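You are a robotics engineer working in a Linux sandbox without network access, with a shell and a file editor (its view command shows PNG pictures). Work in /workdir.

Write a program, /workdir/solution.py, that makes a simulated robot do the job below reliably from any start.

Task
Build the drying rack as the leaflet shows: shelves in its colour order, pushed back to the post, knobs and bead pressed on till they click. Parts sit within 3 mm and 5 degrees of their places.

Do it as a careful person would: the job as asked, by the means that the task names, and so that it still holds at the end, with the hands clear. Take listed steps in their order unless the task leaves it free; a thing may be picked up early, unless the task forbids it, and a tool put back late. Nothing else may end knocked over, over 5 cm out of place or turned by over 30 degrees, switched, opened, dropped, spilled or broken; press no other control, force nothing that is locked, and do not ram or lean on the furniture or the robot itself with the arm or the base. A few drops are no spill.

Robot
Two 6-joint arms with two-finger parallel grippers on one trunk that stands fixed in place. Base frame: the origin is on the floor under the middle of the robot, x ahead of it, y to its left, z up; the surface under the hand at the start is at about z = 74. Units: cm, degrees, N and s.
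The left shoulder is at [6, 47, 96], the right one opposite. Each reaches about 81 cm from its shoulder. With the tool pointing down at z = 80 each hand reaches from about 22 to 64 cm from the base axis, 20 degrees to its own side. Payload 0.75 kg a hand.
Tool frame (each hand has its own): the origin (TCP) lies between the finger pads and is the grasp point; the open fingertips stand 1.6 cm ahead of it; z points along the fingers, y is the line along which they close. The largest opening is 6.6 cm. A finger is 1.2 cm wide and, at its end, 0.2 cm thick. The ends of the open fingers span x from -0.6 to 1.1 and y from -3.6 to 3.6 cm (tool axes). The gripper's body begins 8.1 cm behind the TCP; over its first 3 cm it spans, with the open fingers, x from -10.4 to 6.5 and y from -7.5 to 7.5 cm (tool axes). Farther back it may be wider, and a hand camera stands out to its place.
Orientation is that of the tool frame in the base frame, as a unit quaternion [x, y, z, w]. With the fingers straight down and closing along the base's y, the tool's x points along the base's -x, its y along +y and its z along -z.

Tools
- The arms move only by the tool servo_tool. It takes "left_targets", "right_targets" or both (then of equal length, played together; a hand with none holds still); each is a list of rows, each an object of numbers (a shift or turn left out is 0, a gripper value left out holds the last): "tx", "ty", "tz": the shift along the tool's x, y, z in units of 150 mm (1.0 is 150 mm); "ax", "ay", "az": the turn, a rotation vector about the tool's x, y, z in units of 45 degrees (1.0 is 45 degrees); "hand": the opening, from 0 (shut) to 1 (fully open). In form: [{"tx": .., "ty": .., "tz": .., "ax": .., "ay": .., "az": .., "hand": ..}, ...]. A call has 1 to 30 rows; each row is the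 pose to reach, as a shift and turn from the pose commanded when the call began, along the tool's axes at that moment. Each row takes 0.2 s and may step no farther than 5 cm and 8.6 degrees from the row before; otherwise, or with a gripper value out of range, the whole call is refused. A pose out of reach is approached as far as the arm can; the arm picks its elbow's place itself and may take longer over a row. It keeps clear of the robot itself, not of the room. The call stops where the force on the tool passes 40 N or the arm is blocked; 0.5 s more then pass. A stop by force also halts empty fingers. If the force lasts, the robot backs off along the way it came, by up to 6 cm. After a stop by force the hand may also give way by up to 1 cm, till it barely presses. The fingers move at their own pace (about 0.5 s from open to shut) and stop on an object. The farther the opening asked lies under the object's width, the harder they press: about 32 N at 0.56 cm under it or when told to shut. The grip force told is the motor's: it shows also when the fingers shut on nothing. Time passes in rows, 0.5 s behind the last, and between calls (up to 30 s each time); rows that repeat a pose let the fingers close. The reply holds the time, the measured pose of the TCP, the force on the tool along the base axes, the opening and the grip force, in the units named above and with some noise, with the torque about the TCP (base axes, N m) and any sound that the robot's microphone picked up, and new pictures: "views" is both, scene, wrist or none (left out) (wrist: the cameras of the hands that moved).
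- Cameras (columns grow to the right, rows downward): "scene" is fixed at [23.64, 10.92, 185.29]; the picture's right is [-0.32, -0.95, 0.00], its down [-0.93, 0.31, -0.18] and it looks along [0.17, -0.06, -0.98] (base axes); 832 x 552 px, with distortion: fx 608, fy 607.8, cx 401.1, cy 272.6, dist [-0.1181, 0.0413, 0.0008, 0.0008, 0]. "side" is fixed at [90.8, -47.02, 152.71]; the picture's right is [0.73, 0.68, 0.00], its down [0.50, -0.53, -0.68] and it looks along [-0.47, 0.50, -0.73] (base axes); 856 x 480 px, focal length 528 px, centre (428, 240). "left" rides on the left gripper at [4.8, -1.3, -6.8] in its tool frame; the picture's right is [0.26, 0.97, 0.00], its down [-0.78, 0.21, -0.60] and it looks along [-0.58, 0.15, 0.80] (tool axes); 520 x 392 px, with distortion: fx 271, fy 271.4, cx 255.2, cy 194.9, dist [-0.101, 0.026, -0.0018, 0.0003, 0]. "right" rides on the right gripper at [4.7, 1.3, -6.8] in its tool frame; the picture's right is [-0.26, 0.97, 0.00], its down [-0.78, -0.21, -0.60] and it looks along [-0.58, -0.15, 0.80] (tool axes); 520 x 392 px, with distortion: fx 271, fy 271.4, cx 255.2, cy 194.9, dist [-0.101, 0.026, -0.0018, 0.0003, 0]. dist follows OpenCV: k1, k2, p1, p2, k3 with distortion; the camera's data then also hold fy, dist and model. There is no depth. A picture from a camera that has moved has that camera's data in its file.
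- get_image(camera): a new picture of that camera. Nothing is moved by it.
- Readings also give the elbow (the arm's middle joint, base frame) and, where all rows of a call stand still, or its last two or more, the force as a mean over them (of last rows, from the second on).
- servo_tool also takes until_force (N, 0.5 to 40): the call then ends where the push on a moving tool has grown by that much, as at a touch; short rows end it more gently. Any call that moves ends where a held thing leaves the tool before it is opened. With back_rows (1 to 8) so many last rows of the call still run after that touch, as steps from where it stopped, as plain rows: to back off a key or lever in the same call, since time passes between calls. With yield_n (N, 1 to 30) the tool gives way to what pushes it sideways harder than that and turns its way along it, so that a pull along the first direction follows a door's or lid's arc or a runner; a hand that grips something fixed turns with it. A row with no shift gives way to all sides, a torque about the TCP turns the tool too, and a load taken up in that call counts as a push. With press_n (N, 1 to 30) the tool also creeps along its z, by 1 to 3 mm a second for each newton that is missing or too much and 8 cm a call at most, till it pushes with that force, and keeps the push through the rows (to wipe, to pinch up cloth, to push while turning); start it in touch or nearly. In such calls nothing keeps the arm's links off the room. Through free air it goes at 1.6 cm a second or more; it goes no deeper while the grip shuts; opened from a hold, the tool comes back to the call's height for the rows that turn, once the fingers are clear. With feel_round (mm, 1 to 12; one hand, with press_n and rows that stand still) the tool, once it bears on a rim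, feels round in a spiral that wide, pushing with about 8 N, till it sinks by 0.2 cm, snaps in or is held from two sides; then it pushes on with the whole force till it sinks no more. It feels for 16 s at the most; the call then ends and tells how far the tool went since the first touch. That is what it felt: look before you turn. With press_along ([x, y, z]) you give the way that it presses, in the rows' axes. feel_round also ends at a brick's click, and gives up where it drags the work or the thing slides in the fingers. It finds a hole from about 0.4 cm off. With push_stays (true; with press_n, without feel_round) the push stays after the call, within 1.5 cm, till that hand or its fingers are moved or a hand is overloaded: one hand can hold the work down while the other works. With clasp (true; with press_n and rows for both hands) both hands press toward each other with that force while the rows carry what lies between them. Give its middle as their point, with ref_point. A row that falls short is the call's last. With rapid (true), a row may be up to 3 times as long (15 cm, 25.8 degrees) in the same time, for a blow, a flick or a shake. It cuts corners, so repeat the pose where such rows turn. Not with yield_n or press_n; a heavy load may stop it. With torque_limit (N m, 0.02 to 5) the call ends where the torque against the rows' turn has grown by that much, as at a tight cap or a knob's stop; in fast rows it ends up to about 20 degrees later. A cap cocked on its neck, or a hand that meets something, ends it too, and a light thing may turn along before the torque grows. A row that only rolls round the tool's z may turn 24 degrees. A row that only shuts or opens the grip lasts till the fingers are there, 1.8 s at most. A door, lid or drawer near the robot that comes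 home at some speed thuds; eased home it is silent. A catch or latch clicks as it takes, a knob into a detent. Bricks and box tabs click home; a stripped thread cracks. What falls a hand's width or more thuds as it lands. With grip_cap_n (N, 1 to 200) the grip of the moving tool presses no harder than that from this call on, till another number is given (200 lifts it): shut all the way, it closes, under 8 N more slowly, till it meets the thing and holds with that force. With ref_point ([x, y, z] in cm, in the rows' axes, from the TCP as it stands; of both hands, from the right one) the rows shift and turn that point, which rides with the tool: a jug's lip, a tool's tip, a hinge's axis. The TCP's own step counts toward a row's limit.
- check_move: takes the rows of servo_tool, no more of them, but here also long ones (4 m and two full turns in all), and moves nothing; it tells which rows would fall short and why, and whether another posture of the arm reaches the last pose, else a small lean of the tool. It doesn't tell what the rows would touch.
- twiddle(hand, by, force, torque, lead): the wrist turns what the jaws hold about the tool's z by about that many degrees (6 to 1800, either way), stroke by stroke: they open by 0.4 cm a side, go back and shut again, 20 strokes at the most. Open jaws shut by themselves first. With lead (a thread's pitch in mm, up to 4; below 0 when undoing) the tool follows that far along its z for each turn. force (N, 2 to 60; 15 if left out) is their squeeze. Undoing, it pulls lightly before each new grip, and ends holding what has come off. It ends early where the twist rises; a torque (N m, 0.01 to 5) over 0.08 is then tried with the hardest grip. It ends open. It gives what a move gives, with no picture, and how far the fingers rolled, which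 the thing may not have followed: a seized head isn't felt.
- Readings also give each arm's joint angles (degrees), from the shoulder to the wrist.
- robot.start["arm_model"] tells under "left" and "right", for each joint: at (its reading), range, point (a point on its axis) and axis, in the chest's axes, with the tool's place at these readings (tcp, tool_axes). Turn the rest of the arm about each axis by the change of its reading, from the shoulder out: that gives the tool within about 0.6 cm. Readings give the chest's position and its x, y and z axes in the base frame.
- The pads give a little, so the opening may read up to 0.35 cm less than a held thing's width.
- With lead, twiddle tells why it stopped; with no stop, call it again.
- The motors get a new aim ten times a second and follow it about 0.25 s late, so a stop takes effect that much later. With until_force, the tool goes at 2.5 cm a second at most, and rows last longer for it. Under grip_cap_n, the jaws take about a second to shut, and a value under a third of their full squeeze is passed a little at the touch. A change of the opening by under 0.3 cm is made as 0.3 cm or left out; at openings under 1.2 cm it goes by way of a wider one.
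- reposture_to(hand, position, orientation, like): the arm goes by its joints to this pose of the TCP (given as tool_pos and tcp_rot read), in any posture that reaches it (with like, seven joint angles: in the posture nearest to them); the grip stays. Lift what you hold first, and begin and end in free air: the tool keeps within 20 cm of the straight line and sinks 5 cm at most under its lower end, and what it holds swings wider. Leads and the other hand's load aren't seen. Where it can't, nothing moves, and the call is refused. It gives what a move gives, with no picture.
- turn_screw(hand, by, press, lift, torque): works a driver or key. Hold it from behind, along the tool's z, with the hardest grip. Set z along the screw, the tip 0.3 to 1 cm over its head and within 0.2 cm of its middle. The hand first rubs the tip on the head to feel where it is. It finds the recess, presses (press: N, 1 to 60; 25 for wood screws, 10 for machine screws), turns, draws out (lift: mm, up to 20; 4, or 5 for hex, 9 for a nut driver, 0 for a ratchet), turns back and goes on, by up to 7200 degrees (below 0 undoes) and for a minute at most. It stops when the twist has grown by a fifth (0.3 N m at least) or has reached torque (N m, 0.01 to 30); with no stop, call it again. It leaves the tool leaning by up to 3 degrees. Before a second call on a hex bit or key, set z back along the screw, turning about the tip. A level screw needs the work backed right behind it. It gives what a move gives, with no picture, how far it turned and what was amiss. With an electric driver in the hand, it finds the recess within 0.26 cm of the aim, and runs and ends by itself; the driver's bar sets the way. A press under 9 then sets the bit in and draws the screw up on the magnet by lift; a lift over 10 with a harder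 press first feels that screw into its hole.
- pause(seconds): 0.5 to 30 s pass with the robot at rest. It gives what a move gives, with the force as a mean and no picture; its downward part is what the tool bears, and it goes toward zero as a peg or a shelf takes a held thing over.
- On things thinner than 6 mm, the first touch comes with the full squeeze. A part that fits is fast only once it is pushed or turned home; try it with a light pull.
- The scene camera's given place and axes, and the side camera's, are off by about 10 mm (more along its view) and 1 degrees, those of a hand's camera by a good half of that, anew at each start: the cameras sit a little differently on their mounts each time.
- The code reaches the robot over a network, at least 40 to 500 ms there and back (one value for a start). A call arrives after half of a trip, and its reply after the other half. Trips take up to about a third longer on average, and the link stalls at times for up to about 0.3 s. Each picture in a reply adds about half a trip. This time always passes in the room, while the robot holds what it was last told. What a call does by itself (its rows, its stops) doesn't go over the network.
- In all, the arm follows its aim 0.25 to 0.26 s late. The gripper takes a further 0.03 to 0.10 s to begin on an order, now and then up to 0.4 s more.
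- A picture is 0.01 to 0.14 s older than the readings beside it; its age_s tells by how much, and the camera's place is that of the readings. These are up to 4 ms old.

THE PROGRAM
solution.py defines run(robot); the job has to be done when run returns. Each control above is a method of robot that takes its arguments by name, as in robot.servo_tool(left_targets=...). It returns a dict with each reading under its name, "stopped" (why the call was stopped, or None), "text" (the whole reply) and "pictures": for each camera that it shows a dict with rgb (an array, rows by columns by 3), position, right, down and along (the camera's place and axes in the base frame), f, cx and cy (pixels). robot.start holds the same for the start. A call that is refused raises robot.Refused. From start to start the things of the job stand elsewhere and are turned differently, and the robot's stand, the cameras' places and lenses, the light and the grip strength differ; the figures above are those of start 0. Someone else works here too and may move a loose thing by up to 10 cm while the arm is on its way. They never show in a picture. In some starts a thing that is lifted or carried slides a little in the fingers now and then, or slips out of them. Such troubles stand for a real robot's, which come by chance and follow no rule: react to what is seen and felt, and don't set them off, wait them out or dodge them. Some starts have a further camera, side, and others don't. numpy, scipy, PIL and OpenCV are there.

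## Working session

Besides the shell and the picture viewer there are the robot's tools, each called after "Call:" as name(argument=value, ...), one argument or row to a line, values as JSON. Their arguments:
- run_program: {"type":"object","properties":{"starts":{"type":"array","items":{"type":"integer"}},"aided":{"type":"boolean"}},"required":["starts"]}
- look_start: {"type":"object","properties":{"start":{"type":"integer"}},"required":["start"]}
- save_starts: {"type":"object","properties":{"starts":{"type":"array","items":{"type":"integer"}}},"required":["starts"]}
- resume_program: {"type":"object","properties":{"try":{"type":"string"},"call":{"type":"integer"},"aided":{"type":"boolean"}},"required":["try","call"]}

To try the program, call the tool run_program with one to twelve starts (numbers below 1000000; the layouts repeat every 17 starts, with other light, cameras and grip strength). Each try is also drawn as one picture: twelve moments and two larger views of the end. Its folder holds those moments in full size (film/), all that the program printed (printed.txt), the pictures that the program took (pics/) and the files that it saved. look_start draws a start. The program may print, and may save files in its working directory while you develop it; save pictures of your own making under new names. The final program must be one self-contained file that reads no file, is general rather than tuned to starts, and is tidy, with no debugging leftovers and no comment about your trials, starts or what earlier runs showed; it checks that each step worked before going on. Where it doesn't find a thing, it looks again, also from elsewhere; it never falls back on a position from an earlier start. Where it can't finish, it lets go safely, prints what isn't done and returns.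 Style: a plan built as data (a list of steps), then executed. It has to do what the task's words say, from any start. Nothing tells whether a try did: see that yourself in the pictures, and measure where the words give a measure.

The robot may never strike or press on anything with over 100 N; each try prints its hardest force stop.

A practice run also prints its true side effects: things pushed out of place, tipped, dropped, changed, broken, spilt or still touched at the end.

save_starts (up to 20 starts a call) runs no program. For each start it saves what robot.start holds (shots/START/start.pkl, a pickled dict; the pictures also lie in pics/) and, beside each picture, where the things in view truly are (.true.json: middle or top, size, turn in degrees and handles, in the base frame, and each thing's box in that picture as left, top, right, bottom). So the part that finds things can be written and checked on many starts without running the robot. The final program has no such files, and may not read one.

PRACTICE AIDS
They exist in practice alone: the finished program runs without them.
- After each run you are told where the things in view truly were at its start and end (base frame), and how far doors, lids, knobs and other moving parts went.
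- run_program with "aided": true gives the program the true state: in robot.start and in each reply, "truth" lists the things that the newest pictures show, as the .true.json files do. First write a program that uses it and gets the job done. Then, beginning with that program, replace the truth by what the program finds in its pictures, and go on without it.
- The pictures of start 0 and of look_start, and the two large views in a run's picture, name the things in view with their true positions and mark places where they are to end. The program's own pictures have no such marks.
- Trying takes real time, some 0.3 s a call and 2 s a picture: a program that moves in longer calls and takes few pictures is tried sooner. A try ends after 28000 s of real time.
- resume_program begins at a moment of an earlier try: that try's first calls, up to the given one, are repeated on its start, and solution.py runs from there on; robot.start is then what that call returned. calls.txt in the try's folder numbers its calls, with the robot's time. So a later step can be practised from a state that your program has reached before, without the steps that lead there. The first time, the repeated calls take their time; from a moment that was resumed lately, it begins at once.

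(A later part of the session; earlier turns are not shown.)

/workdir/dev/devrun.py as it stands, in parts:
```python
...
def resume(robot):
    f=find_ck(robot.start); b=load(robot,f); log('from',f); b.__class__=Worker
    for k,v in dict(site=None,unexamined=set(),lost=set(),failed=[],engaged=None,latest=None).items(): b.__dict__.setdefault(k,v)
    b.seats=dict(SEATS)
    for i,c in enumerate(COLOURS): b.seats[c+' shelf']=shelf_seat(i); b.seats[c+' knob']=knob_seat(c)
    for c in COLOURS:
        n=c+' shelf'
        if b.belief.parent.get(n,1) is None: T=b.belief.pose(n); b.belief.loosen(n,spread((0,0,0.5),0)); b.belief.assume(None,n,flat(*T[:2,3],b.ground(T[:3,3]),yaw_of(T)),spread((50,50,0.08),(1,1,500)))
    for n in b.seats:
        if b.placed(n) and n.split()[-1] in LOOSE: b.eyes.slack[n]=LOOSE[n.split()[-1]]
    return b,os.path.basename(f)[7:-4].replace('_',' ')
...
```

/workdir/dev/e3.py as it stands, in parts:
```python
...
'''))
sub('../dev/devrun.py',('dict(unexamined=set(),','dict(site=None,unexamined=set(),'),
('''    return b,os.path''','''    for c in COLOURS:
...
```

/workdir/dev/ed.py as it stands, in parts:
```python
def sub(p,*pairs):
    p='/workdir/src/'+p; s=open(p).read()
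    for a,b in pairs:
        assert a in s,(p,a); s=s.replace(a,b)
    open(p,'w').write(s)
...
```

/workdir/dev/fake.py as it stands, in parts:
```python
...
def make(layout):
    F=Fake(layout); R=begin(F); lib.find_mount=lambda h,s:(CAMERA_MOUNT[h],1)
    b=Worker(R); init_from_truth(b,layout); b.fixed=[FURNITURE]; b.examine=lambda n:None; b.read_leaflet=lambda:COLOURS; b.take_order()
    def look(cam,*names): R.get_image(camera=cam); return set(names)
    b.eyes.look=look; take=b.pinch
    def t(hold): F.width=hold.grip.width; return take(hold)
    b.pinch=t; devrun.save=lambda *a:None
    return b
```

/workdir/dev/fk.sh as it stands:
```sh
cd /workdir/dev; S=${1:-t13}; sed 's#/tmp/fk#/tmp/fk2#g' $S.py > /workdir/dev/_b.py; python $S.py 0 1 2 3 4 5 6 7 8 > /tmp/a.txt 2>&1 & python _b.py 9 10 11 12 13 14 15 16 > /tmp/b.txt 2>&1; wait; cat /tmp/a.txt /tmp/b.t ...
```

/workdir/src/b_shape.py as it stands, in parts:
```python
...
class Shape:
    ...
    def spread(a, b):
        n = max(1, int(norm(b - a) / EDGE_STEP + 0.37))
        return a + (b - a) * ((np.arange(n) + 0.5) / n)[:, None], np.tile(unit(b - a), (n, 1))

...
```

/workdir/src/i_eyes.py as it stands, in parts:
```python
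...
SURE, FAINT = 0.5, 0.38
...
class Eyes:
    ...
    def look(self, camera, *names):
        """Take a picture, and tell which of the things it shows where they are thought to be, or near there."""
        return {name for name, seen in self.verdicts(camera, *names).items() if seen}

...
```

```bash
cd /workdir && sed -n 200,365p src/m_rack.py
```

```text
            for hand in self.free_hands(now[:3, 3]):
                space = self.space(hand, 3.0, without=["base"], alone=True)
                for grip in KINDS["base"].grips:
                    tools = np.array([now] + path) @ grip.tool
                    postures, good = line_postures(hand, np.stack([backed(tools, HOVER), tools], 1).reshape(-1, 4, 4))
                    good = np.logical_and.accumulate(good & (space.room(postures) > 0))
                    count = good.sum() // 2 - 1
                    if count > 0:
                        worth = 10 * count / len(path) - grip.cost - 0.3 * strain(postures[good]).max()
                        if best is None or worth > best[0]:
                            best = worth, count, Hold("base", hand, grip, np.eye(4), np.eye(4))
            if best is None:
                raise Trouble("no hand can move the base")
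            _, count, hold = best
            trace("note", "drag %s %d/%d cost %.2f" % (hold.hand, count, len(path), hold.grip.cost))
            self.drag(hold, path[:count])
        raise Trouble("the base did not come to its site")

    def drag(self, hold, path):
        """Slide the base along a path. It may twist in the fingers, which are set square to it again to let go."""
        hand = hold.hand
        self.make_way(hand, [T @ hold.grip.tool for T in path[::4] + path[-1:]])
        self.take(hold)
        poses = [moved(T @ inv(self.belief.local["base"]), EZ * 0.1) for T in path]
        self.arms.run(hand, self.arms.readings(hand, poses), free=False)
        self.arms.line(hand, poses[-1], free=False)
        self.belief.loosen("base", self.eyes.in_fingers("base", spread(0.3, 6)))
        self.belief.attach("base", None)
        self.belief.assume(None, "base", path[-1], FLAT)
        self.eyes.look(hand, "base")
        self.arms.line(hand, self.belief.pose("base") @ hold.grip.tool, 0.4, free=False)
        self.let_go(hold)
        self.belief.loosen("base", spread((0.3, 0.3, 0.1), (1, 1, 3)))
        self.belief.assume(None, "base", path[-1], FLAT)
        self.arms.grip(hand, OPEN)
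        if not self.eyes.look(hand, "base"):
            raise Missing("base")

    # Parts that go into a seat

    def seated(self, name, short=0.0):
        """The part's pose in the room when it is so far short of its seat."""
        seat = self.seats[name]
        return self.belief.pose(seat.parent) @ seat.before(short)

    def way(self, name):
        seat = self.seats[name]
        return self.belief.pose(seat.parent)[:3, :3] @ seat.way

    def focus(self, hold, gate):
        """Have the eyes mind the part's nose, and the mouth that it has to find."""
        name, seat = hold.name, self.seats[hold.name]
        back = inv(self.in_rack(seat.parent))
        rack = {other: back @ self.in_rack(other) for other in self.eyes.members("base")}
        self.eyes.mind("mouth", seat.parent, rack, gate.middle, gate.reach, (0.1, 0.1, 0.05))
        self.eyes.mind("nose", name, {name: np.eye(4)}, apply(inv(hold.put), seat.nose), 3.5, 0.015)

    def nose(self, hold):
        """The part's nose in the tool's frame."""
        return apply(self.belief.pose("nose", hold.hand) @ inv(hold.put), self.seats[hold.name].nose)

    def tool_for(self, hold, short, aside=(0, 0)):
        """The tool's pose when the part is so far short of its seat, with its nose a little beside its way.

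        A part that already runs through one opening is swung about it.
        """
        seat, way = self.seats[hold.name], self.way(hold.name)
        T, step = self.belief.pose("mouth") @ seat.before(short), self.across(hold.name) @ aside
        depth = seat.gates[0].short - short
        if len(seat.gates) > 1 and depth > 4:
            pivot = apply(T, seat.nose) - way * depth
            T = pose(pivot, rot(np.cross(way, step) / depth)) @ pose(-pivot) @ T
        else:
            T = moved(T, step)
        return T @ hold.put @ inv(self.belief.pose("nose", hold.hand))

    def across(self, name):
        """Two directions across a part's way in; the second is upward if the way is level."""
        return frame((0, 0, 0), self.way(name), (0.1, 0.1, 1))[:3, :2]

    def is_level(self, name):
        return abs(self.way(name)[2]) < 0.5

    def sway(self, name):
        """How far the rack's top has given way to a part, beyond the play of its joints."""
        parent = self.seats[name].parent
        given = self.belief.pose(parent) - self.belief.pose("base") @ self.in_rack(parent)
        return max(0.0, self.way(name) @ given[:3, 3] - SWAY)

    def short(self, hold):
        """How far the part's nose is short of its seat."""
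        return float(self.way(hold.name) @ self.arms.miss(hold.hand, self.tool_for(hold, 0), self.nose(hold)))

    def fetch(self, name, hands=tuple(SIDE), more=()):
        """Take a part such that it can go into its seat; where one hold will not do, set it down in between."""
        def path():
            return [self.seated(name, d) for d in self.seats[name].shorts()]

        for hold in list(self.holds.values()):
            if hold.name == name and self.suit(hold, path(), more):
                return hold
            self.put_aside(hold)
        if name not in self.belief.local or (name in self.unexamined and not self.examine(name)):
            self.find(name)
        for _ in range(6):
            hold, spot = self.choose(name, path(), hands, more)
            stuck = self.placed(name)
            self.take(hold)
            (self.draw_out if stuck else self.lift)(hold)
            if spot is None:
                return hold
            self.set_down(hold, spot)
        raise Trouble("the %s cannot be taken as it has to be" % name)

    def draw_out(self, hold):
        """Draw a held part out of its seat along its own line, as it is."""
        name, seat, T = hold.name, self.seats[hold.name], self.belief.pose(hold.name)
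        axis = T[:3, :3] @ (seat.way @ seat.pose[:3, :3])
        out = seat.shorts()[-1] - self.way(name) @ (self.seated(name) - T)[:3, 3]
        goal = moved(self.arms.tool(hold.hand), -axis * np.sign(axis @ self.way(name)) * max(out, 0))
        self.arms.line(hold.hand, goal, 0.7, free=False)

    def bring(self, hold):
        """Carry the part before its seat, and tell which cameras look on."""
        name, hand, seat = hold.name, hold.hand, self.seats[hold.name]
        self.focus(hold, seat.gates[0])
        poses, cameras = [self.tool_for(hold, d) for d in seat.shorts()], [hand]
        parent, opening = self.belief.pose(seat.parent), self.arms.opening[hand]
        sweep = self.sweep(hand, poses + [backed(poses[0], HOVER), moved(poses[-1], EZ * 5)], opening + SPARE)
        loads = KINDS[name].boxes.at([T @ self.belief.local[name] for T in poses])
        way = self.belief.pose("base")[:3, :3] @ seat.sight_way
        if self.watch(OTHER[hand], apply(parent, seat.sights), 19, way, [sweep, loads],
                      [self.sweep(hand, poses[3:4], opening)], self.misses[name][-2:]):
            cameras.append(OTHER[hand])
        else:
            self.make_way(hand, poses)
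        if seat.slides:
            above = moved(poses[-1], EZ * max(0.0, PLATFORM + 3 - self.seated(name)[2, 3]))
            self.travel(hand, moved(above, -self.way(name) * 1.5))
            self.sight(hold, [hand], "base")
            self.arms.line(hand, moved(self.tool_for(hold, seat.shorts()[-1]), EZ * 1.5), 1.5)
        else:
            self.travel(hand, poses[-1])
        self.engaged = hold
        self.sight(hold, cameras, "base", details=["mouth"])
        return cameras

    def marks(self, name, *more):
        """The things that show where a part's seat is; they may have been nudged."""
        marks = list(dict.fromkeys([*more, self.seats[name].parent]))
        for mark in marks:
            self.belief.loosen(mark, NUDGED[mark.split()[-1]])
        return marks

    def sight(self, hold, cameras, *more, details=()):
        """See how the part lies to its seat."""
        name = hold.name
        marks = self.marks(name, *more)
        details = [*details, *["nose"] * bool(KINDS[name].shape.radius > 7 and name != "yoke" and "shelf" not in name)]
        self.belief.loosen(name, self.eyes.in_fingers(name, spread((0.015, 0.005, 0.015), (0.1, 0.3, 0.1))))
        looks = [self.eyes.verdicts(camera, *marks, name, *details) for camera in cameras]
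        trace("nose", self, hold)
        if not any(look[name] for look in looks):
            raise Trouble("the %s cannot be seen in the fingers" % name)
        gone = [mark for mark in marks if {look[mark] for look in looks} - {None} == {False}]
        if more and marks[-1] in gone:
```

```bash
cd /workdir && cat src/k_hands.py
```

```text
# ------------------------------------------------------- taking and carrying

REST = np.array([30, -18, 112, 0, 80, 0]) * DEG
ASIDE = np.array([88, -16, 112, 0, 80, 0]) * DEG
HOVER = 5.5
SPARE = 1.3
LIFT = 3.0
AWKWARD = 5.0
UNSEEN = Boxes.of((26, 60, -80, 80, TABLE, 96), (60, 100, -45, 45, TABLE, 101))
FLAT = spread((50, 50, 0.03), (0.1, 0.1, 500))


@dataclass
class Hold:
    """How a thing is taken: by which hand and grip, turned how where it lies and where it goes."""
    name: str
    hand: str
    grip: Grip
    take: np.ndarray
    put: np.ndarray
    origin: np.ndarray = None


def backed(T, cm):
    return T @ shift(z=-cm)


def lifted(T):
    return [T, moved(T, EZ * LIFT)]


def pecks(radius):
    """Where to try an opening: at its middle, then round about."""
    return np.array([(0, 0)] * 2 + [radius * heading(k * 0.8 * np.pi + 9 * radius)[:2] for k in range(5)])


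class Hands:
    """Moves that any step needs: getting about, looking, taking and letting go."""

    def __init__(self, robot):
        self.belief = Belief()
        self.arms = Arms(robot, self.belief)
        self.eyes = Eyes(robot, self.belief, self.arms)
        self.fixed, self.clutter = [FURNITURE, UNSEEN], Boxes.of()
        self.holds, self.latest, self.failed = {}, None, []

    def things(self):
        return [name for name in KINDS if name in self.belief.local]

    def boxes(self, name, origin=None):
        return KINDS[name].boxes.at(self.belief.pose(name, origin))

    def held(self, hand):
        return [name for name in self.things() if self.belief.holder(name) == hand]

    def arm(self, hand):
        return Boxes.join([arm_boxes(hand, self.arms.posture(hand), self.arms.opening[hand])]
                          + [self.boxes(name) for name in self.held(hand)])

    def space(self, hand, opening, touch=(), without=(), more=(), alone=False):
        """What the arm has to keep clear of; alone leaves out the other arm and what either holds."""
        lying = [n for n in self.things() if not self.belief.holder(n) and n not in (*touch, *without)]
        obstacles = self.fixed + [self.clutter] + [self.boxes(n) for n in lying] + list(more) + ([] if alone else [self.arm(OTHER[hand])])
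        load = [] if alone else [self.boxes(n, hand) for n in self.held(hand)]
        return Space(hand, opening, obstacles, [self.boxes(n) for n in touch], Boxes.join(load) if load else None)

    def go(self, hand, q, opening=None):
        """Take the arm to a posture along a clear route."""
        if q is None:
            raise Trouble("out of the %s arm's reach" % hand)
        start = self.arms.posture(hand)
        if joint_way(start, q) < 0.5 and opening is None:
            return
        width = max(self.arms.opening[hand], opening or 0)

        def plan():
            apart = arm_boxes(hand, q, width).room(self.arm(OTHER[hand])).min() > 0.8
            return self.space(hand, width).route(start, q) if apart else None

        route = plan()
        if route is None and not self.held(OTHER[hand]) and not self.resting(OTHER[hand]):
            self.rest(OTHER[hand])
            route = plan()
        if route is None:
            raise NoWay("no clear way for the %s arm" % hand)
        self.arms.follow(hand, route, opening, 0.8 if self.held(hand) else 1.2)

    def travel(self, hand, goal, opening=None):
        self.go(hand, posture(hand, goal), opening)

    def rest(self, hand, where=REST):
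        self.go(hand, where * [-SIDE[hand], 1, 1, 1, 1, 1])

    def resting(self, hand):
        return any(joint_way(self.arms.posture(hand), q * [-SIDE[hand], 1, 1, 1, 1, 1]) < 4 for q in (REST, ASIDE))

    def sweep(self, hand, poses, opening):
        """The room that an arm takes up at some tool poses."""
        postures = [posture(hand, T) for T in poses]
        return Boxes.join([arm_boxes(hand, q, opening) for q in postures if q is not None])

    def make_way(self, hand, poses):
        """Put the other arm to rest if it stands where this one is to work."""
        if not self.held(OTHER[hand]) and self.arm(OTHER[hand]).room(self.sweep(hand, poses, OPEN)).min() < 2.5:
            self.rest(OTHER[hand])

    def viewpoints(self, hand, points, far, way=None, avoid=(), screens=(), shun=()):
        """Postures from which the hand's camera sees the points, the best first.

        The first points count most; way is the wanted line of sight, and the longer, the more it is wanted.
        The camera is rather not near the places in shun.
        """
        points = np.reshape(points, (-1, 3))
        middle, mount = points.mean(0), self.belief.local[hand + " camera"]
        outward = math.atan2(*(middle - shoulder(hand))[1::-1])
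        sight = mount[:3, :3] @ unit([0, -0.3, 1])
        leans = [(0, 0), (20, 180)] + [(tilt, swing) for tilt in (20, 40, 60) for swing in (-50, -25, 0, 25, 50)]
        tilt, swing, roll, cm = np.array([(*lean, roll, cm) for lean in leans for roll in range(0, 360, 20)
                                          for cm in (far, far * 1.25, far * 1.55)]).T
        R = about(2, outward + swing * DEG) @ about(1, np.pi - tilt * DEG) @ about(2, roll * DEG)
        found, good = postures_for(hand, pose(middle - R @ mount[:3, 3] - R @ sight * cm[:, None], R))
        costs = 0.5 * strain(found) + joint_way(self.arms.posture(hand), found) / 60 + (cm / far - 1) * 1.5
        costs += 0 if way is None else 6 * (norm(way) - R @ sight @ way)
        costs += sum(3 * np.exp(-np.sum((R @ sight - unit(middle - place)) ** 2, 1) / 0.2) for place in shun)
        found, costs = found[good], costs[good]
        if not len(found):
            return []
        room = self.space(hand, OPEN, more=avoid).room(found)
        blocks = Boxes.join([self.boxes(n) for n in self.things() if n not in BOARDS
                             and self.belief.holder(n) is None] + list(screens))
        good = []
        for cost, q, left in zip(costs, found, room):
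            if left >= SAFE_GAP:
                T = forward(hand, q)
                eye = apply(T, mount[:3, 3])
                near = points + unit(eye - points) * 0.6
                hidden = Boxes.join([blocks, finger_boxes(OPEN - 1).at(T), finger_boxes(OPEN).at(T)]).hides(eye, near, -0.05)
                seen = apply(inv(T @ mount), points)
                hidden |= (np.abs(seen[:, :2]) > seen[:, 2:] * [0.85, 0.66]).any(1)
                lost = np.average(hidden, weights=1 / (1.0 + np.arange(len(points))))
                if lost < 0.6:
                    good.append((cost + 8 * lost, q))
        return [q for _, q in sorted(good, key=lambda item: item[0])]

    def watch(self, hand, *wishes):
        """Take an empty hand's camera to one of its viewpoints; False if there is no such place."""
        for q in [] if self.held(hand) else self.viewpoints(hand, *wishes)[:2]:
            try:
                self.go(hand, q, OPEN)
                return True
            except NoWay:
                continue
        return False

    @staticmethod
    def rate(space, tools):
        """How much each line of tool poses is disliked, without bound if it cannot be had; it is entered at its first."""
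        _, across, down = np.moveaxis(tools[..., 0, 2, :3], -1, 0)
        postures, good = line_postures(space.hand, np.concatenate([backed(tools[..., :1, :, :], HOVER * 0.8), tools], -3))
        strains = strain(postures)
        costs = strains[..., 1] + 0.4 * strains.max(-1) + 6 * np.abs(across)
        good = good[..., -1] & (np.abs(across) < 0.5) & (down < -0.4)
        if good.any():
            rooms = space.rooms(postures[good].reshape(-1, 6)).reshape(3, good.sum(), -1).min(2)
            fingers, body = rooms[0], rooms[1:].min(0)
            costs[good] += 2 * np.maximum(0.1 - fingers, 0) + 12 * np.maximum(-fingers, 0) + 1.2 * np.maximum(1.6 - body, 0) ** 2
            good[good] = (fingers > -0.35) & (body > 0)
        return np.where(good, costs, np.inf)

    def options(self, name, path, hands=tuple(SIDE), more=(), without=()):
        """The ways to hold a thing at path[0] and along the other poses: cost and turn by hand and grip."""
        kind, found = KINDS[name], {}
        opening = min(OPEN, max(grip.width for grip in kind.grips) + SPARE)
        tools = np.array(path) @ (np.array(kind.turns) @ np.array([[grip.tool] for grip in kind.grips]))[:, :, None]
        for hand in hands:
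            space = self.space(hand, opening, without=[name, *without], more=more, alone=True)
            space.all = Boxes.join([space.all, kind.boxes.at(path[0])])
            for number, costs in enumerate(self.rate(space, tools)):
                if np.isfinite(costs.min()):
                    grip = kind.grips[number]
                    shun = sum(1.0 + 1.5 * (hold.grip is grip) for hold in self.failed if (hold.name, hold.hand) == (name, hand))
                    found[hand, number] = costs.min() + grip.cost / 2 + shun / 2, kind.turns[costs.argmin()]
        return found

    def ground(self, points):
        """The height of the table or board under each point."""
        on = [(np.abs(apply(inv(self.belief.pose(n)), points)[..., :2]) < BOARD_HALF).all(-1)
              for n in BOARDS if n in self.belief.local]
        return TABLE + BOARD * np.any(on, axis=0)

    def spots(self, name):
        """Poses in which the thing can be set down, clear of all else and near to either hand."""
        kind, found = KINDS[name], []
        others = Boxes.join([self.clutter] + [self.boxes(n)[int(n in BOARDS):].columns(1.2 * self.belief.rides(n, "base"))
                                              for n in self.things() if not self.belief.rides(n, name)])
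        grid = np.array([(x, y, 0) for x in np.arange(30, 58, 2.0) for y in np.arange(-50, 51, 2.0)])
        outline = kind.shape.corners - kind.shape.centre
        for rest in kind.rests:
            spins = len(kind.turns) > 4 and abs(rest[2, 2]) > 0.9
            for R in [turn(EZ, a * DEG) @ rest for a in range(0, 1 if spins else 360, 45)]:
                under = self.ground(grid[:, None] + (outline + unit(outline) * 0.8) @ R[:3, :3].T)
                middle = apply(R, kind.shape.centre) * [1, 1, 0]
                poses = np.array([moved(R, p - middle + EZ * z) for p, z in zip(grid, under[:, 0])])
                room = kind.boxes.at(poses).room(others).reshape(len(poses), -1).min(1)
                costs = np.linalg.norm(grid - [[(40, 16, 0)], [(40, -16, 0)], [(34, 0, 0)]], axis=2) - 6 * room
                costs[:, (room < 0.8) | (np.ptp(under, axis=1) > 0)] = np.inf
                found += [poses[index] for index in set(costs.argmin(1)) if np.isfinite(costs.min())]
        return found

    def choose(self, name, path, hands=tuple(SIDE), more=()):
        """How to take a thing toward path[0], and where to set it down on the way if one hold will not do."""
        places = [self.belief.pose(name), None]
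        options = [self.options(name, lifted(places[0])), self.options(name, path, hands, more)]

        def best(i, j):
            return min([(options[i][key][0] + options[j][key][0], key) for key in options[i] if key in options[j]],
                       default=(np.inf, None))

        if best(0, 1)[0] > AWKWARD and options[0] and options[1]:
            places += self.spots(name)
            options += [self.options(name, lifted(T)) for T in places[2:]]
        stops = shortest_path([[best(i, j)[0] + AWKWARD * 0.7 for j in range(len(places))] for i in range(len(places))])
        if stops is None:
            raise Missing(name, "cannot be taken to its place as it lies")
        hand, number = key = best(0, stops[1])[1]
        take, put = options[0][key][1], options[stops[1]][key][1]
        trace("note", "choice %s %s cost %.1f grip %d stops %d" % (name, hand, best(0, stops[1])[0], number, len(stops)))
        return Hold(name, hand, KINDS[name].grips[number], take, put @ inv(take)), places[stops[1]]

    def pinch(self, hold):
        """Bring the fingers to a thing, by sight, and shut them on it."""
        name, hand, arms, width = hold.name, hold.hand, self.arms, hold.grip.width

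        def goal():
            return self.belief.pose(name) @ hold.take @ hold.grip.tool

        self.make_way(hand, [goal(), backed(goal(), HOVER)])
        for _ in range(3):
            before = goal()
            self.travel(hand, backed(before, HOVER * 0.8), OPEN)
            if not self.eyes.look(hand, name):
                raise Missing(name)
            if gap(before, goal())[0] < 1.2 and gap(before, goal())[1] < 10 * DEG:
                break
        arms.line(hand, backed(goal(), 3.0), 0.9, min(OPEN, width + self.spare(name)))
        arms.line(hand, backed(goal(), 1.7), 0.7, point=FINGERTIP)
        arms.settle(hand, backed(goal(), 1.6), FINGERTIP, goal()[:3, 2], 0.1)
        arms.line(hand, goal(), 0.6, free=False, point=FINGERTIP)
        trace("miss", "take", arms.miss(hand, goal(), FINGERTIP))
        if 0.35 < norm(arms.miss(hand, goal(), FINGERTIP)) < 0.8:
            arms.line(hand, goal(), 0.3, free=False, point=FINGERTIP)
        if norm(arms.miss(hand, goal(), FINGERTIP)) > 0.45:
            arms.line(hand, backed(goal(), HOVER * 0.8), free=False)
            self.belief.loosen(name, SHIFTED / 4)
            raise Trouble("the fingers did not get down to the " + name)
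        arms.settle(hand, goal(), FINGERTIP, goal()[:3, 2], 0.12, 1)
        found = arms.grip(hand, 0)
        trace("note", "grip %s %.2f for %.2f, force %s" % (name, found, width, arms.reply[hand + "_gripper_force"]))
        if not width - 0.6 < found < width + 0.3:
            arms.grip(hand, width + self.spare(name))
            arms.line(hand, backed(arms.tool(hand), HOVER * 0.8))
            self.belief.loosen(name, SHIFTED)
            raise Trouble("the fingers did not shut on the %s as they should" % name)

    def take(self, hold):
        """Pinch a thing; from now on it rides with the hand."""
        name, self.latest = hold.name, hold
        self.pinch(hold)
        self.holds[name] = hold
        hold.origin = None if self.belief.parent[name] else self.belief.pose(name)
        self.belief.attach(name, hold.hand)
        self.belief.loosen(name, self.eyes.in_fingers(name, spread((0.03, 0.1, 0.03), (1.0, 0.7, 1.0))))
        self.centre_in_fingers(name, inv(hold.take @ hold.grip.tool))

    @staticmethod
    def spare(name):
        return 0.55 if name == "base" else SPARE

    def centre_in_fingers(self, name, planned):
        """Shut fingers have the thing midway between them, with its faces along theirs."""
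        belief = self.belief
        now = belief.local[name]
        rows = lever(FINGERTIP - now[:3, 3])
        d = rows @ offset(now, planned)
        information = np.diag([0, 1 / 0.03 ** 2, 0, 1 / (0.8 * DEG) ** 2, 0, 1 / (0.8 * DEG) ** 2])
        belief.learn(belief.parent[name], name, rows.T @ information @ rows, rows.T @ information @ d)

    def lift(self, hold):
        """Raise a thing clear of where it lay, and see how it sits in the fingers."""
        height = self.belief.pose(hold.name)[2, 3] + LIFT
        for _ in range(3):
            rise = height - self.belief.pose(hold.name)[2, 3]
            if rise < 0.6:
                break
            self.arms.line(hold.hand, moved(self.arms.tool(hold.hand), EZ * rise), 0.8, free=False)
            self.eyes.look(hold.hand, hold.name)

    def set_down(self, hold, place):
        """Put a held thing down on the table or a board, or into its socket."""
        hand = hold.hand

        def goal(high):
            return moved(place @ hold.put @ inv(self.belief.local[hold.name]), EZ * high)

        self.make_way(hand, [goal(0), goal(LIFT)])
        self.travel(hand, goal(LIFT))
        socket = SOCKETS.get(hold.name, 0.0) * (place[2, 2] > 0.9)
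        for aside in np.r_[pecks(0.15), pecks(0.3)]:
            self.eyes.look(hand, hold.name)
            self.arms.line(hand, moved(goal(socket + 0.8), [*aside, 0]), 0.8)
            self.arms.line(hand, moved(goal(max(socket - 0.6, -0.15)), [*aside, 0]), 0.3, free=False)
            if not socket or self.arms.tool(hand)[2, 3] < goal(socket - 0.3)[2, 3]:
                break
            self.arms.line(hand, goal(LIFT), 0.8, free=False)
        if socket:
            self.arms.line(hand, moved(self.arms.tool(hand), EZ * (goal(0) - self.arms.tool(hand))[2, 3]), 0.3, free=False)
        self.let_go(hold)
        self.belief.loosen(hold.name, spread(0.3, 5))
        self.belief.assume(None, hold.name, place @ hold.put, FLAT)
        self.arms.grip(hand, OPEN)
        if not self.eyes.look(hand, hold.name):
            raise Missing(hold.name)

    def suit(self, hold, path, more=()):
        """Turn a held thing, as it truly sits in the fingers, the best way for a path; False if no way will do."""
        turns = np.array(KINDS[hold.name].turns)
        space = self.space(hold.hand, hold.grip.width + SPARE, more=more, alone=True)
        costs = self.rate(space, np.array(path) @ (turns @ inv(self.belief.local[hold.name]))[:, None])
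        hold.put = turns[costs.argmin()]
        return np.isfinite(costs.min())

    def put_aside(self, hold):
        """Put a held thing back where it was or into its holder, or else where there is room for it."""
        name = hold.name
        home = self.belief.pose(HOLDERS[name][0]) @ HOLDERS[name][1] if name in HOLDERS else None
        for place in (hold.origin, home, *self.spots(name)):
            if place is not None and self.suit(hold, lifted(place)):
                return self.set_down(hold, place)
        self.rest(hold.hand)
        poses = moved(self.arms.tool(hold.hand), -np.outer(np.arange(0, 30, 0.3), EZ))
        postures, good = line_postures(hold.hand, poses)
        clear = np.logical_and.accumulate(good & (self.space(hold.hand, hold.grip.width).room(postures) > 0))
        self.arms.line(hold.hand, poses[max(clear.sum() - 1, 0)], 0.8, free=False)
        self.let_go(hold)
        raise Missing(name, "was put down as it hung")

    def touch(self, name, point, way, hands=tuple(SIDE), more=(), depth=0.0):
        """Bring shut fingers along a way to a point of a thing, and so far on; tell the hand and its foremost point."""
        tools = np.array([frame((0, 0, 0), math.sin(tilt) * heading(swing) - math.cos(tilt) * EZ, flip * heading(swing + np.pi / 2))
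                          for tilt in np.arange(0, 61, 10) * DEG for swing in np.arange(24) * 15 * DEG for flip in (1, -1)])
        tools = tools[(tools[:, :3, 2] @ way > 0.4) & (np.abs(tools[:, :3, 1] @ way) < 0.4)]
        tips = FINGERTIP + np.outer(np.clip(1.5 * tools[:, :3, 0] @ way, -0.49, 0.49), EX)
        tools[:, :3, 3] = -np.einsum("nij,nj->ni", tools[:, :3, :3], tips)

        def lines(shorts):
            return np.stack([moved(tools, apply(self.belief.pose(name), point) - way * d) for d in shorts], 1)

        riders = [other for other in self.things() if self.belief.rides(other, name)]
        costs = {hand: self.rate(self.space(hand, 0, riders, more=more, alone=True), lines([1.5, 0]))
                 + 0.05 * joint_way(self.arms.posture(hand), postures_for(hand, lines([0])[:, 0])[0])
                 + 2 * (1 - tools[:, :3, 2] @ way) for hand in hands if not self.held(hand)}
        hand = min(costs, key=lambda key: costs[key].min(), default=None)
        if not hand or not np.isfinite(costs[hand].min()):
            raise Trouble("no hand can push the " + name)
        best = costs[hand].argmin()
        start = lines([2.5])[best, 0]
        if len(hands) > 1:
            self.make_way(hand, [start, backed(start, HOVER)])
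        self.travel(hand, backed(start, 1.5), OPEN)
        if not self.eyes.look(hand, name):
            raise Missing(name)
        self.arms.grip(hand, 0)
        start, near, end = lines([2.0, 0.7, -depth])[best]
        self.arms.line(hand, start, 0.8)
        self.arms.line(hand, near, 0.6, point=tips[best])
        self.arms.settle(hand, near, tips[best], way, 0.15, 1)
        self.arms.line(hand, end, 0.25, free=False, point=tips[best])
        trace("miss", "poke", self.arms.miss(hand, end, tips[best]))
        return hand, tips[best]

    def draw_back(self, hand, way):
        """Take shut fingers away from what they have pushed along a way, and open them."""
        self.arms.line(hand, backed(moved(self.arms.tool(hand), -way * 2.2), 2.0), 0.8, free=False)
        self.arms.grip(hand, OPEN)

    def let_go(self, hold, parent=None):
        """Leave a held thing where it is."""
        del self.holds[hold.name]
        self.belief.attach(hold.name, parent)
        self.belief.loosen(hold.name, spread(0.08, 1.0))
        self.withdraw(hold)

    def withdraw(self, hold):
        """Open the fingers and draw them back."""
        hand = hold.hand
        self.arms.grip(hand, min(OPEN, hold.grip.width + self.spare(hold.name)))
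        self.arms.line(hand, backed(self.arms.tool(hand), HOVER * 0.75), 1.0, free=False)


class NoWay(Trouble):
    """An arm cannot get to where it is wanted."""


class Missing(Trouble):
    """A thing is not where it was thought to be."""

    def __init__(self, name, how="is not where it was"):
        super().__init__("the %s %s" % (name, how))
        self.name = name
```

```bash
cd /workdir && cat src/i_eyes.py src/f_belief.py src/h_arms.py
```

```text
# ------------------------------------------------------------------- seeing

SURE, FAINT = 0.5, 0.38
SHIFTED = spread((0.7, 0.7, 0.15), (2, 2, 7))
SLIPPED = spread((0.9, 0.05, 1.1), (1.5, 8, 1.5))


class Eyes:
    """Fits the things' shapes to pictures and tells the belief."""

    def __init__(self, robot, belief, arms):
        self.robot, self.belief, self.arms = robot, belief, arms
        self.to_tool, self.details = {}, {}
        self.slack = {"base": spread((0.7, 0.7, 0.01), (0.05, 0.05, 7)),
                      **{board: spread((0.5, 0.5, 0.03), (0.1, 0.1, 2)) for board in BOARDS}}
        for camera, picture in robot.start["pictures"].items():
            if camera in SIDE:
                self.to_tool[camera] = inv(camera_pose(picture)) @ tool_of(robot.start, camera)
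                mount = find_mount(camera, [(View(picture), arms.opening[camera])])[0]
                belief.put(camera + " camera", mount, spread((0.03, 0.03, 0.06), 0.25), camera)
            else:
                T = camera_pose(picture)
                axes = twice(T[:3, :3])
                belief.put(camera + " camera", T, axes @ spread((1.0, 1.0, 1.8), 1.0) @ axes.T)

    def picture(self, camera):
        reply = self.robot.get_image(camera=camera)
        picture = reply["pictures"][camera]
        self.arms.listen(reply)
        if camera in SIDE:
            self.arms.read_tool(camera, camera_pose(picture) @ self.to_tool[camera], self.belief.joints[camera])
        return View(picture)

    def screens(self, camera, members):
        """What may stand between a camera and some things."""
        belief, found = self.belief, []
        back = inv(belief.pose(camera + " camera"))
        for hand in SIDE:
            if hand == camera:
                found += finger_screens(belief.local[hand + " camera"], self.arms.opening[hand])
            else:
                found.append((arm_boxes(hand, self.arms.posture(hand), self.arms.opening[hand]), back, 0.1))
        return found + [(kind.shape, back @ belief.pose(other), -0.04) for other, kind in KINDS.items()
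                        if other in belief.local and other not in (*members, *BOARDS)]

    def members(self, name):
        """The thing and all that is joined to it, with their poses on it."""
        return {other: np.eye(4) if other == name else self.belief.pose(other, name)
                for other in KINDS if self.belief.rides(other, name)}

    def model(self, camera, name):
        """The edges of a thing with all that is joined to it, or of a detail, and what may hide them from a camera."""
        members, *within = self.details.get(name) or [self.members(name)]
        return Group([(KINDS[other].shape, T) for other, T in members.items()], *within), self.screens(camera, members)

    def mind(self, detail, name, members, middle, reach, cm):
        """Make a frame of the edges within reach of a point of a thing; they may lie so many cm off their place."""
        self.details[detail] = members, middle, reach
        self.belief.put(detail, np.eye(4), spread(cm, 0.001), name)

    def in_fingers(self, name, cov):
        """The covariance of a held thing's pose that comes of its moving about the fingertips."""
        arm = lever(self.belief.local[name][:3, 3] - FINGERTIP)
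        return arm @ cov @ arm.T

    def verdicts(self, camera, *names):
        """Take a picture, and tell for each thing what is seen of it."""
        view = self.picture(camera)
        return {name: self.see(camera, view, name) for name in names}

    def look(self, camera, *names):
        """Take a picture, and tell which of the things it shows where they are thought to be, or near there."""
        return {name for name, seen in self.verdicts(camera, *names).items() if seen}

    def see(self, camera, view, name):
        """True if the thing is found, False if it is missing, None if too little of it can be seen."""
        belief, eye = self.belief, camera + " camera"
        prior, doubt = belief.pose(name, eye), belief.doubt(name, eye)
        axes = twice(belief.pose(belief.parent[name], eye)[:3, :3])
        held = belief.parent[name] in SIDE
        slack = self.in_fingers(name, SLIPPED) if held else self.slack.get(name, SHIFTED)
        (shape, screens), within = self.model(camera, name), name in self.details
        cov = doubt + spread(0.06, 0.2 if within else 0.5)
        match = fit_shape(view, shape, prior, cov, screens)
        if match is None:
            return None
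        bold = not within and belief.holder(name) in (None, camera) and len(match.points) > 35
        if bold and match.support < SURE + (0.25 if held else 0.12):
            wide = doubt + axes @ slack @ axes.T
            other = fit_shape(view, shape, prior, wide, screens)
            if other is not None and other.support > match.support + 0.08 and len(other.points) > 30:
                match, cov = other, wide
        noise, back = self.noise(view, match), twice(match.pose[:3, :3].T)
        seen = belief.likeness(name, eye, back @ noise @ back.T)
        damp = np.linalg.inv(np.eye(6) + match.information @ noise * 0.16)
        information, doubt = damp @ match.information, belief.doubt(seen, eye)
        pull = damp @ ((match.information + np.linalg.inv(cov)) @ offset(prior, match.pose)
                       - match.information @ offset(prior, belief.pose(seen, eye)))
        surprise = pull @ np.linalg.lstsq(information + information @ doubt @ information, pull, rcond=1e-9)[0]
        trace("see", camera, name, view, match, prior, surprise)
        if match.support < (FAINT if surprise < 25 else SURE if bold else np.inf):
            return False
        if surprise > 25:
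            belief.loosen(name, slack)
        belief.learn(eye, seen, information, pull)
        return True

    @staticmethod
    def noise(view, match):
        """How far off a match may be because a picture shows edges a little beside the shape's."""
        middle = match.points.mean(0)
        far, sight = norm(middle), unit(middle)
        aside = match.points - np.outer(match.points @ sight, sight)
        _, sizes, ways = np.linalg.svd(aside / np.sqrt(len(aside)), full_matrices=False)
        size = match.points.std(0).sum() * 0.8
        wide, thin = (0.012 + 0.25 * far / view.focal[0]) / np.clip([size, 1.8 * sizes[1]], 0.2, size)
        axes = lever(match.pose[:3, 3] - middle) @ twice(frame((0, 0, 0), sight, ways[0])[:3, :3])
        across = 0.008 + 0.0006 * far
        return axes @ spread((across, across, far * (thin + 0.001)), 0.08 + 0.6 * np.array([thin, thin, wide]) / DEG) @ axes.T


def trace(*what):
    pass
# ------------------------------------------------------------ what is where


def spread(cm, degrees):
    """Covariance of a pose from its standard deviations, each one number or three."""
    return np.diag(np.r_[np.ones(3) * cm, np.ones(3) * degrees * DEG] ** 2)


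def twice(R):
    return np.kron(np.eye(2), R)


def lever(arm):
    """How the nudge of a frame shows at a point that rides with it, so far from its origin."""
    L = np.eye(6)
    L[:3, 3:] = -skew(arm)
    return L


class Belief:
    """A Kalman filter over the errors of both arms and the poses of cameras and things.

    Each camera and thing is a frame whose pose is kept relative to its parent: the room (None),
    a hand or another thing.
    """

    JOINT_ERRORS = np.array([1.0, 1.3, 1.5, 1.8, 2.0, 1.8, 0.4]) * DEG
    BUILD_ERRORS = np.r_[[0.1] * 3, [0.3 * DEG] * 2, [0.2] * 3]
    DRIFT = np.r_[[0.06] * 3, [0.17 * DEG] * 3]

    def __init__(self):
        self.cov = np.zeros((0, 0))
        self.slots, self.local, self.parent, self.errors, self.joints, self.seen_from = {}, {}, {}, {}, {}, {}
        for hand in SIDE:
            sigma = np.r_[self.JOINT_ERRORS, self.BUILD_ERRORS, self.DRIFT]
            self.errors[hand] = np.zeros(len(sigma))
            self.reserve(hand, np.diag(sigma ** 2))

    def reserve(self, name, cov):
        if name not in self.slots:
            self.slots[name] = slice(len(self.cov), len(self.cov) + len(cov))
            self.cov = np.pad(self.cov, (0, len(cov)))
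        slot = self.slots[name]
        self.cov[slot], self.cov[:, slot] = 0, 0
        self.cov[slot, slot] = cov

    def put(self, name, T, cov, parent=None):
        self.reserve(name, cov)
        self.local[name], self.parent[name] = T, parent
        self.seen_from[name] = {}

    def loosen(self, name, cov):
        """Allow for the thing having moved; cov is along its parent's axes."""
        self.cov[self.slots[name], self.slots[name]] += cov

    def fade(self, slot, kept, cov):
        """Let passing errors, whose covariance in the long run is cov, keep only a share of what they were."""
        self.cov[slot] *= kept
        self.cov[:, slot] *= kept
        self.cov[slot, slot] += cov * (1 - kept * kept)

    def arm_moved(self, hand, q):
        """Take new joint readings; what the model of the errors leaves out fades with the way gone."""
        if hand in self.joints:
            kept = math.exp(-(norm((q - self.joints[hand]) * [1.5, 1.5, 1, 0.6, 0.8, 0.5]) / 0.9))
            stop = self.slots[hand].stop
            self.errors[hand][-6:] *= kept
            self.fade(slice(stop - 6, stop), kept, np.diag(self.DRIFT ** 2))
        self.joints[hand] = q

    def likeness(self, name, camera, cov):
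        """The frame in which a camera sees a thing: a little off, by cov, and much alike from one place."""
        key, eye = name + " to the " + camera, self.pose(camera, name)[:3, 3]
        places = self.seen_from.setdefault(name, {})
        if camera not in places:
            self.put(key, np.eye(4), cov, name)
        kept = math.exp(-4 * norm(eye - places.get(camera, eye)) / norm(eye))
        self.fade(self.slots[key], kept, cov)
        self.local[key], places[camera] = blend(np.eye(4), self.local[key], kept), eye
        return key

    def error_terms(self, hand, q):
        """How the errors turn the joints, and how the rest of them nudge the tool."""
        by_joint = np.c_[np.eye(6), np.eye(6)[2] * (math.sin(q[1] + q[2]) * 2 - 1.5)]
        T, rest = forward(hand, q), np.zeros((6, 14))
        rest[:3, :3], rest[3:, 3:5], rest[:3, 5:8], rest[:, 8:] = T[:3, :3], T[:3, :2], np.eye(3), np.eye(6)
        return by_joint, rest

    def reading_for(self, hand, T, near):
        """The joint readings at which the tool truly is at T, or None if it cannot get there."""
        by_joint, rest = self.error_terms(hand, near)
        errors = self.errors[hand]
        q = inverse(hand, nudge(T, -rest @ errors[7:]), near)
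        return None if q is None else q - by_joint @ errors[:7]

    def world(self, name):
        """The pose of a frame in the room, and its change with each number of the filter."""
        J = np.zeros((6, len(self.cov)))
        if name is None:
            return np.eye(4), J
        if name in SIDE:
            by_joint, rest = self.error_terms(name, self.joints[name])
            q = self.joints[name] + by_joint @ self.errors[name][:7]
            J[:, self.slots[name]] = np.c_[jacobian(name, q) @ by_joint, rest]
            return nudge(forward(name, q), rest @ self.errors[name][7:]), J
        P, J = self.world(self.parent[name])
        T = P @ self.local[name]
        J = lever(T[:3, 3] - P[:3, 3]) @ J
        J[:, self.slots[name]] += twice(P[:3, :3])
        return T, J

    def relative(self, origin, name):
        (A, JA), (B, JB) = self.world(origin), self.world(name)
        return inv(A) @ B, twice(A[:3, :3].T) @ (JB - lever(B[:3, 3] - A[:3, 3]) @ JA)

    def pose(self, name, origin=None):
        return self.relative(origin, name)[0]

    def doubt(self, name, origin=None):
        J = self.relative(origin, name)[1]
        return J @ self.cov @ J.T

    def attach(self, name, parent):
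        """From now on the thing rides with another parent."""
        T, J = self.relative(parent, name)
        self.cov[self.slots[name]] = J @ self.cov
        self.cov[:, self.slots[name]] = self.cov @ J.T
        self.local[name], self.parent[name] = T, parent

    def learn(self, origin, name, information, pull):
        """Take a measurement of a relative pose: pull is its information times its offset from the belief."""
        J = self.relative(origin, name)[1]
        link = J @ self.cov
        gain = link.T @ np.linalg.inv(np.eye(6) + information @ link @ J.T)
        self.cov -= gain @ information @ link
        self.cov = (self.cov + self.cov.T) / 2
        change = gain @ pull
        for key, slot in self.slots.items():
            if key in SIDE:
                self.errors[key] += change[slot]
            else:
                self.local[key] = nudge(self.local[key], change[slot])

    def assume(self, origin, name, T, cov):
        """Take it that the thing lies at T, as nearly as cov tells."""
        information = np.linalg.inv(cov)
        self.learn(origin, name, information, information @ offset(self.pose(name, origin), T))

    def rides(self, name, other):
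        """Whether the frame is the other one or rides with it."""
        return name == other or (name in self.parent and self.rides(self.parent[name], other))

    def holder(self, name):
        """The hand that the thing rides with, if any."""
        return next((hand for hand in SIDE if self.rides(name, hand)), None)
# ------------------------------------------------------------ moving the arms

STIFFNESS = np.array([130.0, 210.0, 220.0, 80.0, 120.0, 20.0]) * 100
PLAY = np.array([0.11, 1.05, 0.33, 0.12, 0.14, 0.14]) * DEG
JITTER = np.array([0.06, 0.08, 0.12, 0.11, 0.14, 0.14]) * DEG
LOCK = 1.4 * DEG
FINGERTIP = np.array([0.38, 0, TIP])


class Trouble(Exception):
    """A step did not go as it should; it may be tried again."""


class Lead:
    """How far one arm's command is ahead of its joints.

    Friction holds a joint until the command leads it by its play. Lead and play are learnt from each free move.
    """

    def __init__(self):
        self.now, self.play = np.zeros(6), PLAY.copy()
        self.cov = np.zeros((6, 2, 2))
        self.cov[:, 1, 1] = (0.2 * PLAY) ** 2
        self.forget()

    def forget(self):
        self.now = np.zeros(6)
        self.cov[:, 0, 0], self.cov[:, 0, 1], self.cov[:, 1, 0] = (0.7 * DEG) ** 2, 0, 0

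    def commands(self, q, targets, take_up):
        """The commands that take the joints through the targets, and the way each joint goes last."""
        lead, way, commands = np.clip(self.now, -1.4 * self.play, 1.4 * self.play), np.zeros(6), []
        if all(abs(target[1] - q[1]) < 0.012 * DEG for target in targets):
            lead[1] = np.clip(lead[1], -0.3 * DEG, 0.3 * DEG)
        for target in targets:
            moves = np.abs(target - q) > 0.012 * DEG
            way = np.where(moves, np.sign(target - q), way)
            before, lead = lead, np.where(moves, way * self.play, lead)
            if take_up and abs(lead[1] - before[1]) > 0.8 * DEG:
                commands.append(q + before + 0.85 * (lead - before))
            q = np.where(moves, target, q)
            commands.append(q + lead)
        return commands, way

    def learn(self, way, travel):
        self.cov[:, 0, 0] += (0.02 * DEG) ** 2 + (0.008 * norm(travel)) ** 2
        self.cov[:, 1, 1] += (min(0.1 * norm(travel), 0.12) * PLAY) ** 2
        for j in np.flatnonzero(way):
            row = np.array([1.0, -way[j]])
            error = way[j] * self.play[j] - self.now[j]
            variance = row @ self.cov[j] @ row + JITTER[j] ** 2 * (1 + 20 * norm(travel))
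            gain = self.cov[j] @ row / max(variance, error ** 2 / 6)
            change = gain * error
            self.cov[j] -= np.outer(gain, row @ self.cov[j])
            self.now[j] += change[0]
            self.play[j] = np.clip(self.play[j] + change[1], 0.5 * PLAY[j], 1.6 * PLAY[j])


class Arms:
    """Both arms, told where the tool is truly to be."""

    def __init__(self, robot, belief):
        self.robot, self.belief = robot, belief
        self.lead = {hand: Lead() for hand in SIDE}
        self.opening, self.clicks = {}, 0
        self.read(robot.start)

    def listen(self, reply):
        self.clicks += any(sound in str(reply.get("heard", "")) for sound in ("snap", "click"))

    def read(self, reply):
        self.reply = reply
        self.listen(reply)
        for hand in SIDE:
            self.read_tool(hand, tool_of(reply, hand), joints_of(reply, hand))
            self.opening[hand] = reply[hand + "_grip_width"]
        return reply

    def read_tool(self, hand, T, rough):
        q = inverse(hand, T, rough)
        q = rough if q is None or np.abs(q - rough).max() > 1.5 * DEG else q
        if hand in self.belief.joints:
            self.lead[hand].now -= q - self.belief.joints[hand]
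        self.belief.arm_moved(hand, q)

    def tool(self, hand):
        return self.belief.pose(hand)

    def posture(self, hand):
        q = inverse(hand, self.tool(hand), self.belief.joints[hand])
        return self.belief.joints[hand] if q is None else q

    def play(self, targets, openings=None, free=True, hold=1):
        """Take the joints of one or both arms through target readings in one call, then hold for some rows."""
        arguments, rapid, ways = {}, False, {}
        before = dict(self.belief.joints)
        for hand, path in targets.items():
            lead = self.lead[hand]
            commands, ways[hand] = lead.commands(before[hand], path, len(targets) == 1 and len(path) < 14)
            commands += commands[-1:] * hold
            poses = [forward(hand, q) for q in [before[hand] + lead.now] + commands]
            rapid |= any(cm > 4.9 or angle > 8.4 * DEG for cm, angle in map(gap, poses, poses[1:]))
            steps = [inv(poses[0]) @ T for T in poses[1:]]
            rows = [dict(zip(("tx", "ty", "tz", "ax", "ay", "az"), map(float, np.r_[D[:3, 3] / 15, w / (45 * DEG)])))
                    for D, w in zip(steps, unwrapped_turns(steps))]
            if openings and openings.get(hand) is not None:
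                rows[0]["hand"] = float(np.clip(openings[hand] / OPEN, 0, 1))
            arguments[hand + "_targets"] = rows
            lead.now = commands[-1] - before[hand]
        if rapid:
            arguments["rapid"] = True
        try:
            reply = self.read(self.robot.servo_tool(**arguments))
        except self.robot.Refused as refusal:
            for hand in targets:
                self.lead[hand].forget()
            raise Trouble("the move was refused: %s" % refusal) from refusal
        hindered = reply["stopped"] or next((reply[key] for key in reply if "out of reach" in key), None)
        for hand in targets:
            if hindered:
                self.lead[hand].forget()
            elif free:
                self.lead[hand].learn(ways[hand], np.abs(self.belief.joints[hand] - before[hand]))
        if hindered:
            raise Trouble("the move was hindered: %s" % hindered)
        return reply

    def reading(self, hand, T, near):
        q = self.belief.reading_for(hand, T, near)
        if q is None or (q < JOINT_LOW).any() or (q > JOINT_HIGH).any():
            raise Trouble("out of the %s arm's reach" % hand)
        return q

    def readings(self, hand, poses, point=None, axis=None):
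        """The joint readings for tool poses.

        If only a point of the tool has to be exact, or an axis through it, the tool rather leans
        a little than stir the stiff shoulder.
        """
        found = [self.belief.joints[hand]]
        for T in poses:
            found.append(self.reading(hand, T, found[-1]))
        turns = [found[0][1] - q[1] for q in found[1:]]
        if point is not None and np.abs(turns).max() < LOCK:
            weights = np.eye(6)
            weights[3:, 3:] = 4 * np.eye(3) if axis is None else 8 * np.eye(3) - 7 * np.outer(axis, axis)
            for q, T, back in zip(found[1:], poses, turns):
                J = weights @ lever(T[:3, :3] @ point) @ jacobian(hand, q)
                q += np.insert(np.linalg.lstsq(np.delete(J, 1, 1), -J[:, 1] * back, rcond=None)[0], 1, back)
        return found[1:]

    def follow(self, hand, postures, opening=None, pace=1.0):
        """Go through postures by straight joint moves, easing into and out of each."""
        path = []
        for a, b in zip(postures, postures[1:]):
            poses = forward(hand, np.linspace(a, b, 7))
            cm, angle = 6 * np.max(list(map(gap, poses, poses[1:])), axis=0)
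            count = int(max(cm / 5.0, angle / (11 * DEG), np.abs(b - a).max() / (12 * DEG)) / pace) + 2
            t = np.arange(1, count + 1) / count
            path += [a + (b - a) * k for k in t - 0.08 * np.sin(2 * np.pi * t)]
        path = [self.reading(hand, forward(hand, q), q) for q in path]
        self.run(hand, path, opening, hold=2)

    def run(self, hand, path, opening=None, free=True, hold=1):
        """Play target readings, in as many calls as they need."""
        parts = np.array_split(np.array(path), (len(path) - 1) // 27 + 1)
        for k, part in enumerate(parts):
            last = k == len(parts) - 1
            self.play({hand: list(part)}, {hand: opening}, free and last, hold * last)

    def line(self, hand, goal, step=2.0, opening=None, free=True, point=None):
        """Take the tool straight to a pose, so many cm a row."""
        start = self.tool(hand)
        cm, angle = gap(start, goal)
        count = int(max(cm / step, angle / (6 * DEG))) + 1
        poses = [blend(start, goal, (k + 1) / count) for k in range(count)]
        self.run(hand, self.readings(hand, poses, point), opening, free)

    def miss(self, hand, goal, point):
        """How far a point that rides with the tool is from where it would be at the goal."""
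        return apply(goal, point) - apply(self.tool(hand), point)

    def settle(self, hand, goal, point, way, within, tries=3):
        """Correct the tool in free air until a point that rides with it lies on a line along a way."""
        for _ in range(tries):
            miss = self.miss(hand, goal, point)
            if norm(miss - 0.75 * way * (way @ miss)) < within:
                break
            self.line(hand, moved(goal, way * min(0.1, max(0.0, -way @ miss))), point=point)

    @staticmethod
    def strained(hand, q, point, force):
        """How far the joints' aims have to lead for a point of the tool to press with a force."""
        arm = forward(hand, q)[:3, :3] @ np.asarray(point, float)
        return jacobian(hand, q).T @ np.r_[force, np.cross(arm, force)] / STIFFNESS

    def grip(self, hand, opening):
        """Open or shut the fingers, and tell where they have stopped."""
        row = {"hand": float(np.clip(opening / OPEN, 0, 1))}
        self.read(self.robot.servo_tool(**{hand + "_targets": [row]}))
        return self.opening[hand]


def unwrapped_turns(steps):
    """Rotation vectors of the steps, each as near as may be to the one before."""
    last = np.zeros(3)
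    for D in steps:
        w = rotvec(D[:3, :3])
        other = w * (1 - 2 * np.pi / max(norm(w), 1e-9))
        last = w if norm(w - last) <= norm(other - last) else other
        yield last
```

```bash
cd /workdir/dev && cat > p2.py <<'EOF'
from ed import *
sub('../src/i_eyes.py',("""        if match.support < (FAINT if surprise < 25 else SURE if bold else np.inf):
            return False
""","""        if match.support < (FAINT if surprise < 25 else SURE if bold else np.inf):
            return None if surprise < 8 and match.support > 0.75 * FAINT else False
"""))
sub('devrun.py',("""    b.seats=dict(SEATS)
""","""    b.seats=dict(SEATS); b.__dict__.setdefault('misses',{n:[] for n in KINDS}); b.eyes.slack['base']=spread((0.7, 0.7, 0.01), (0.05, 0.05, 7))
"""))
sub('fake.py',("""    b.eyes.look=look; take""","""    b.eyes.look=look; b.eyes.verdicts=lambda cam,*names:{n:True for n in look(cam,*names)}; take"""))
EOF
cat ed.py; python p2.py && time bash fk.sh
```

```text
def sub(p,*pairs):
    p='/workdir/src/'+p; s=open(p).read()
    for a,b in pairs:
        assert a in s,(p,a); s=s.replace(a,b)
    open(p,'w').write(s)
def between(p,a,b,new):
    p='/workdir/src/'+p; s=open(p).read(); i=s.index(a); j=s.index(b,i) if b else len(s)
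    open(p,'w').write(s[:i]+new+s[j:])Traceback (most recent call last):
  File "/workdir/dev/p2.py", line 7, in <module>
    sub('devrun.py',("""    b.seats=dict(SEATS)
    ~~~^^^^^^^^^^^^^^^^^^^^^^^^^^^^^^^^^^^^^^^^
    ""","""    b.seats=dict(SEATS); b.__dict__.setdefault('misses',{n:[] for n in KINDS}); b.eyes.slack['base']=spread((0.7, 0.7, 0.01), (0.05, 0.05, 7))
    ^^^^^^^^^^^^^^^^^^^^^^^^^^^^^^^^^^^^^^^^^^^^^^^^^^^^^^^^^^^^^^^^^^^^^^^^^^^^^^^^^^^^^^^^^^^^^^^^^^^^^^^^^^^^^^^^^^^^^^^^^^^^^^^^^^^^^^^^^^^^^^^^^^^^^
    """))
    ^^^^^
  File "/workdir/dev/ed.py", line 2, in sub
    p='/workdir/src/'+p; s=open(p).read()
                           ~~~~^^^
FileNotFoundError: [Errno 2] No such file or directory: '/workdir/src/devrun.py'
```

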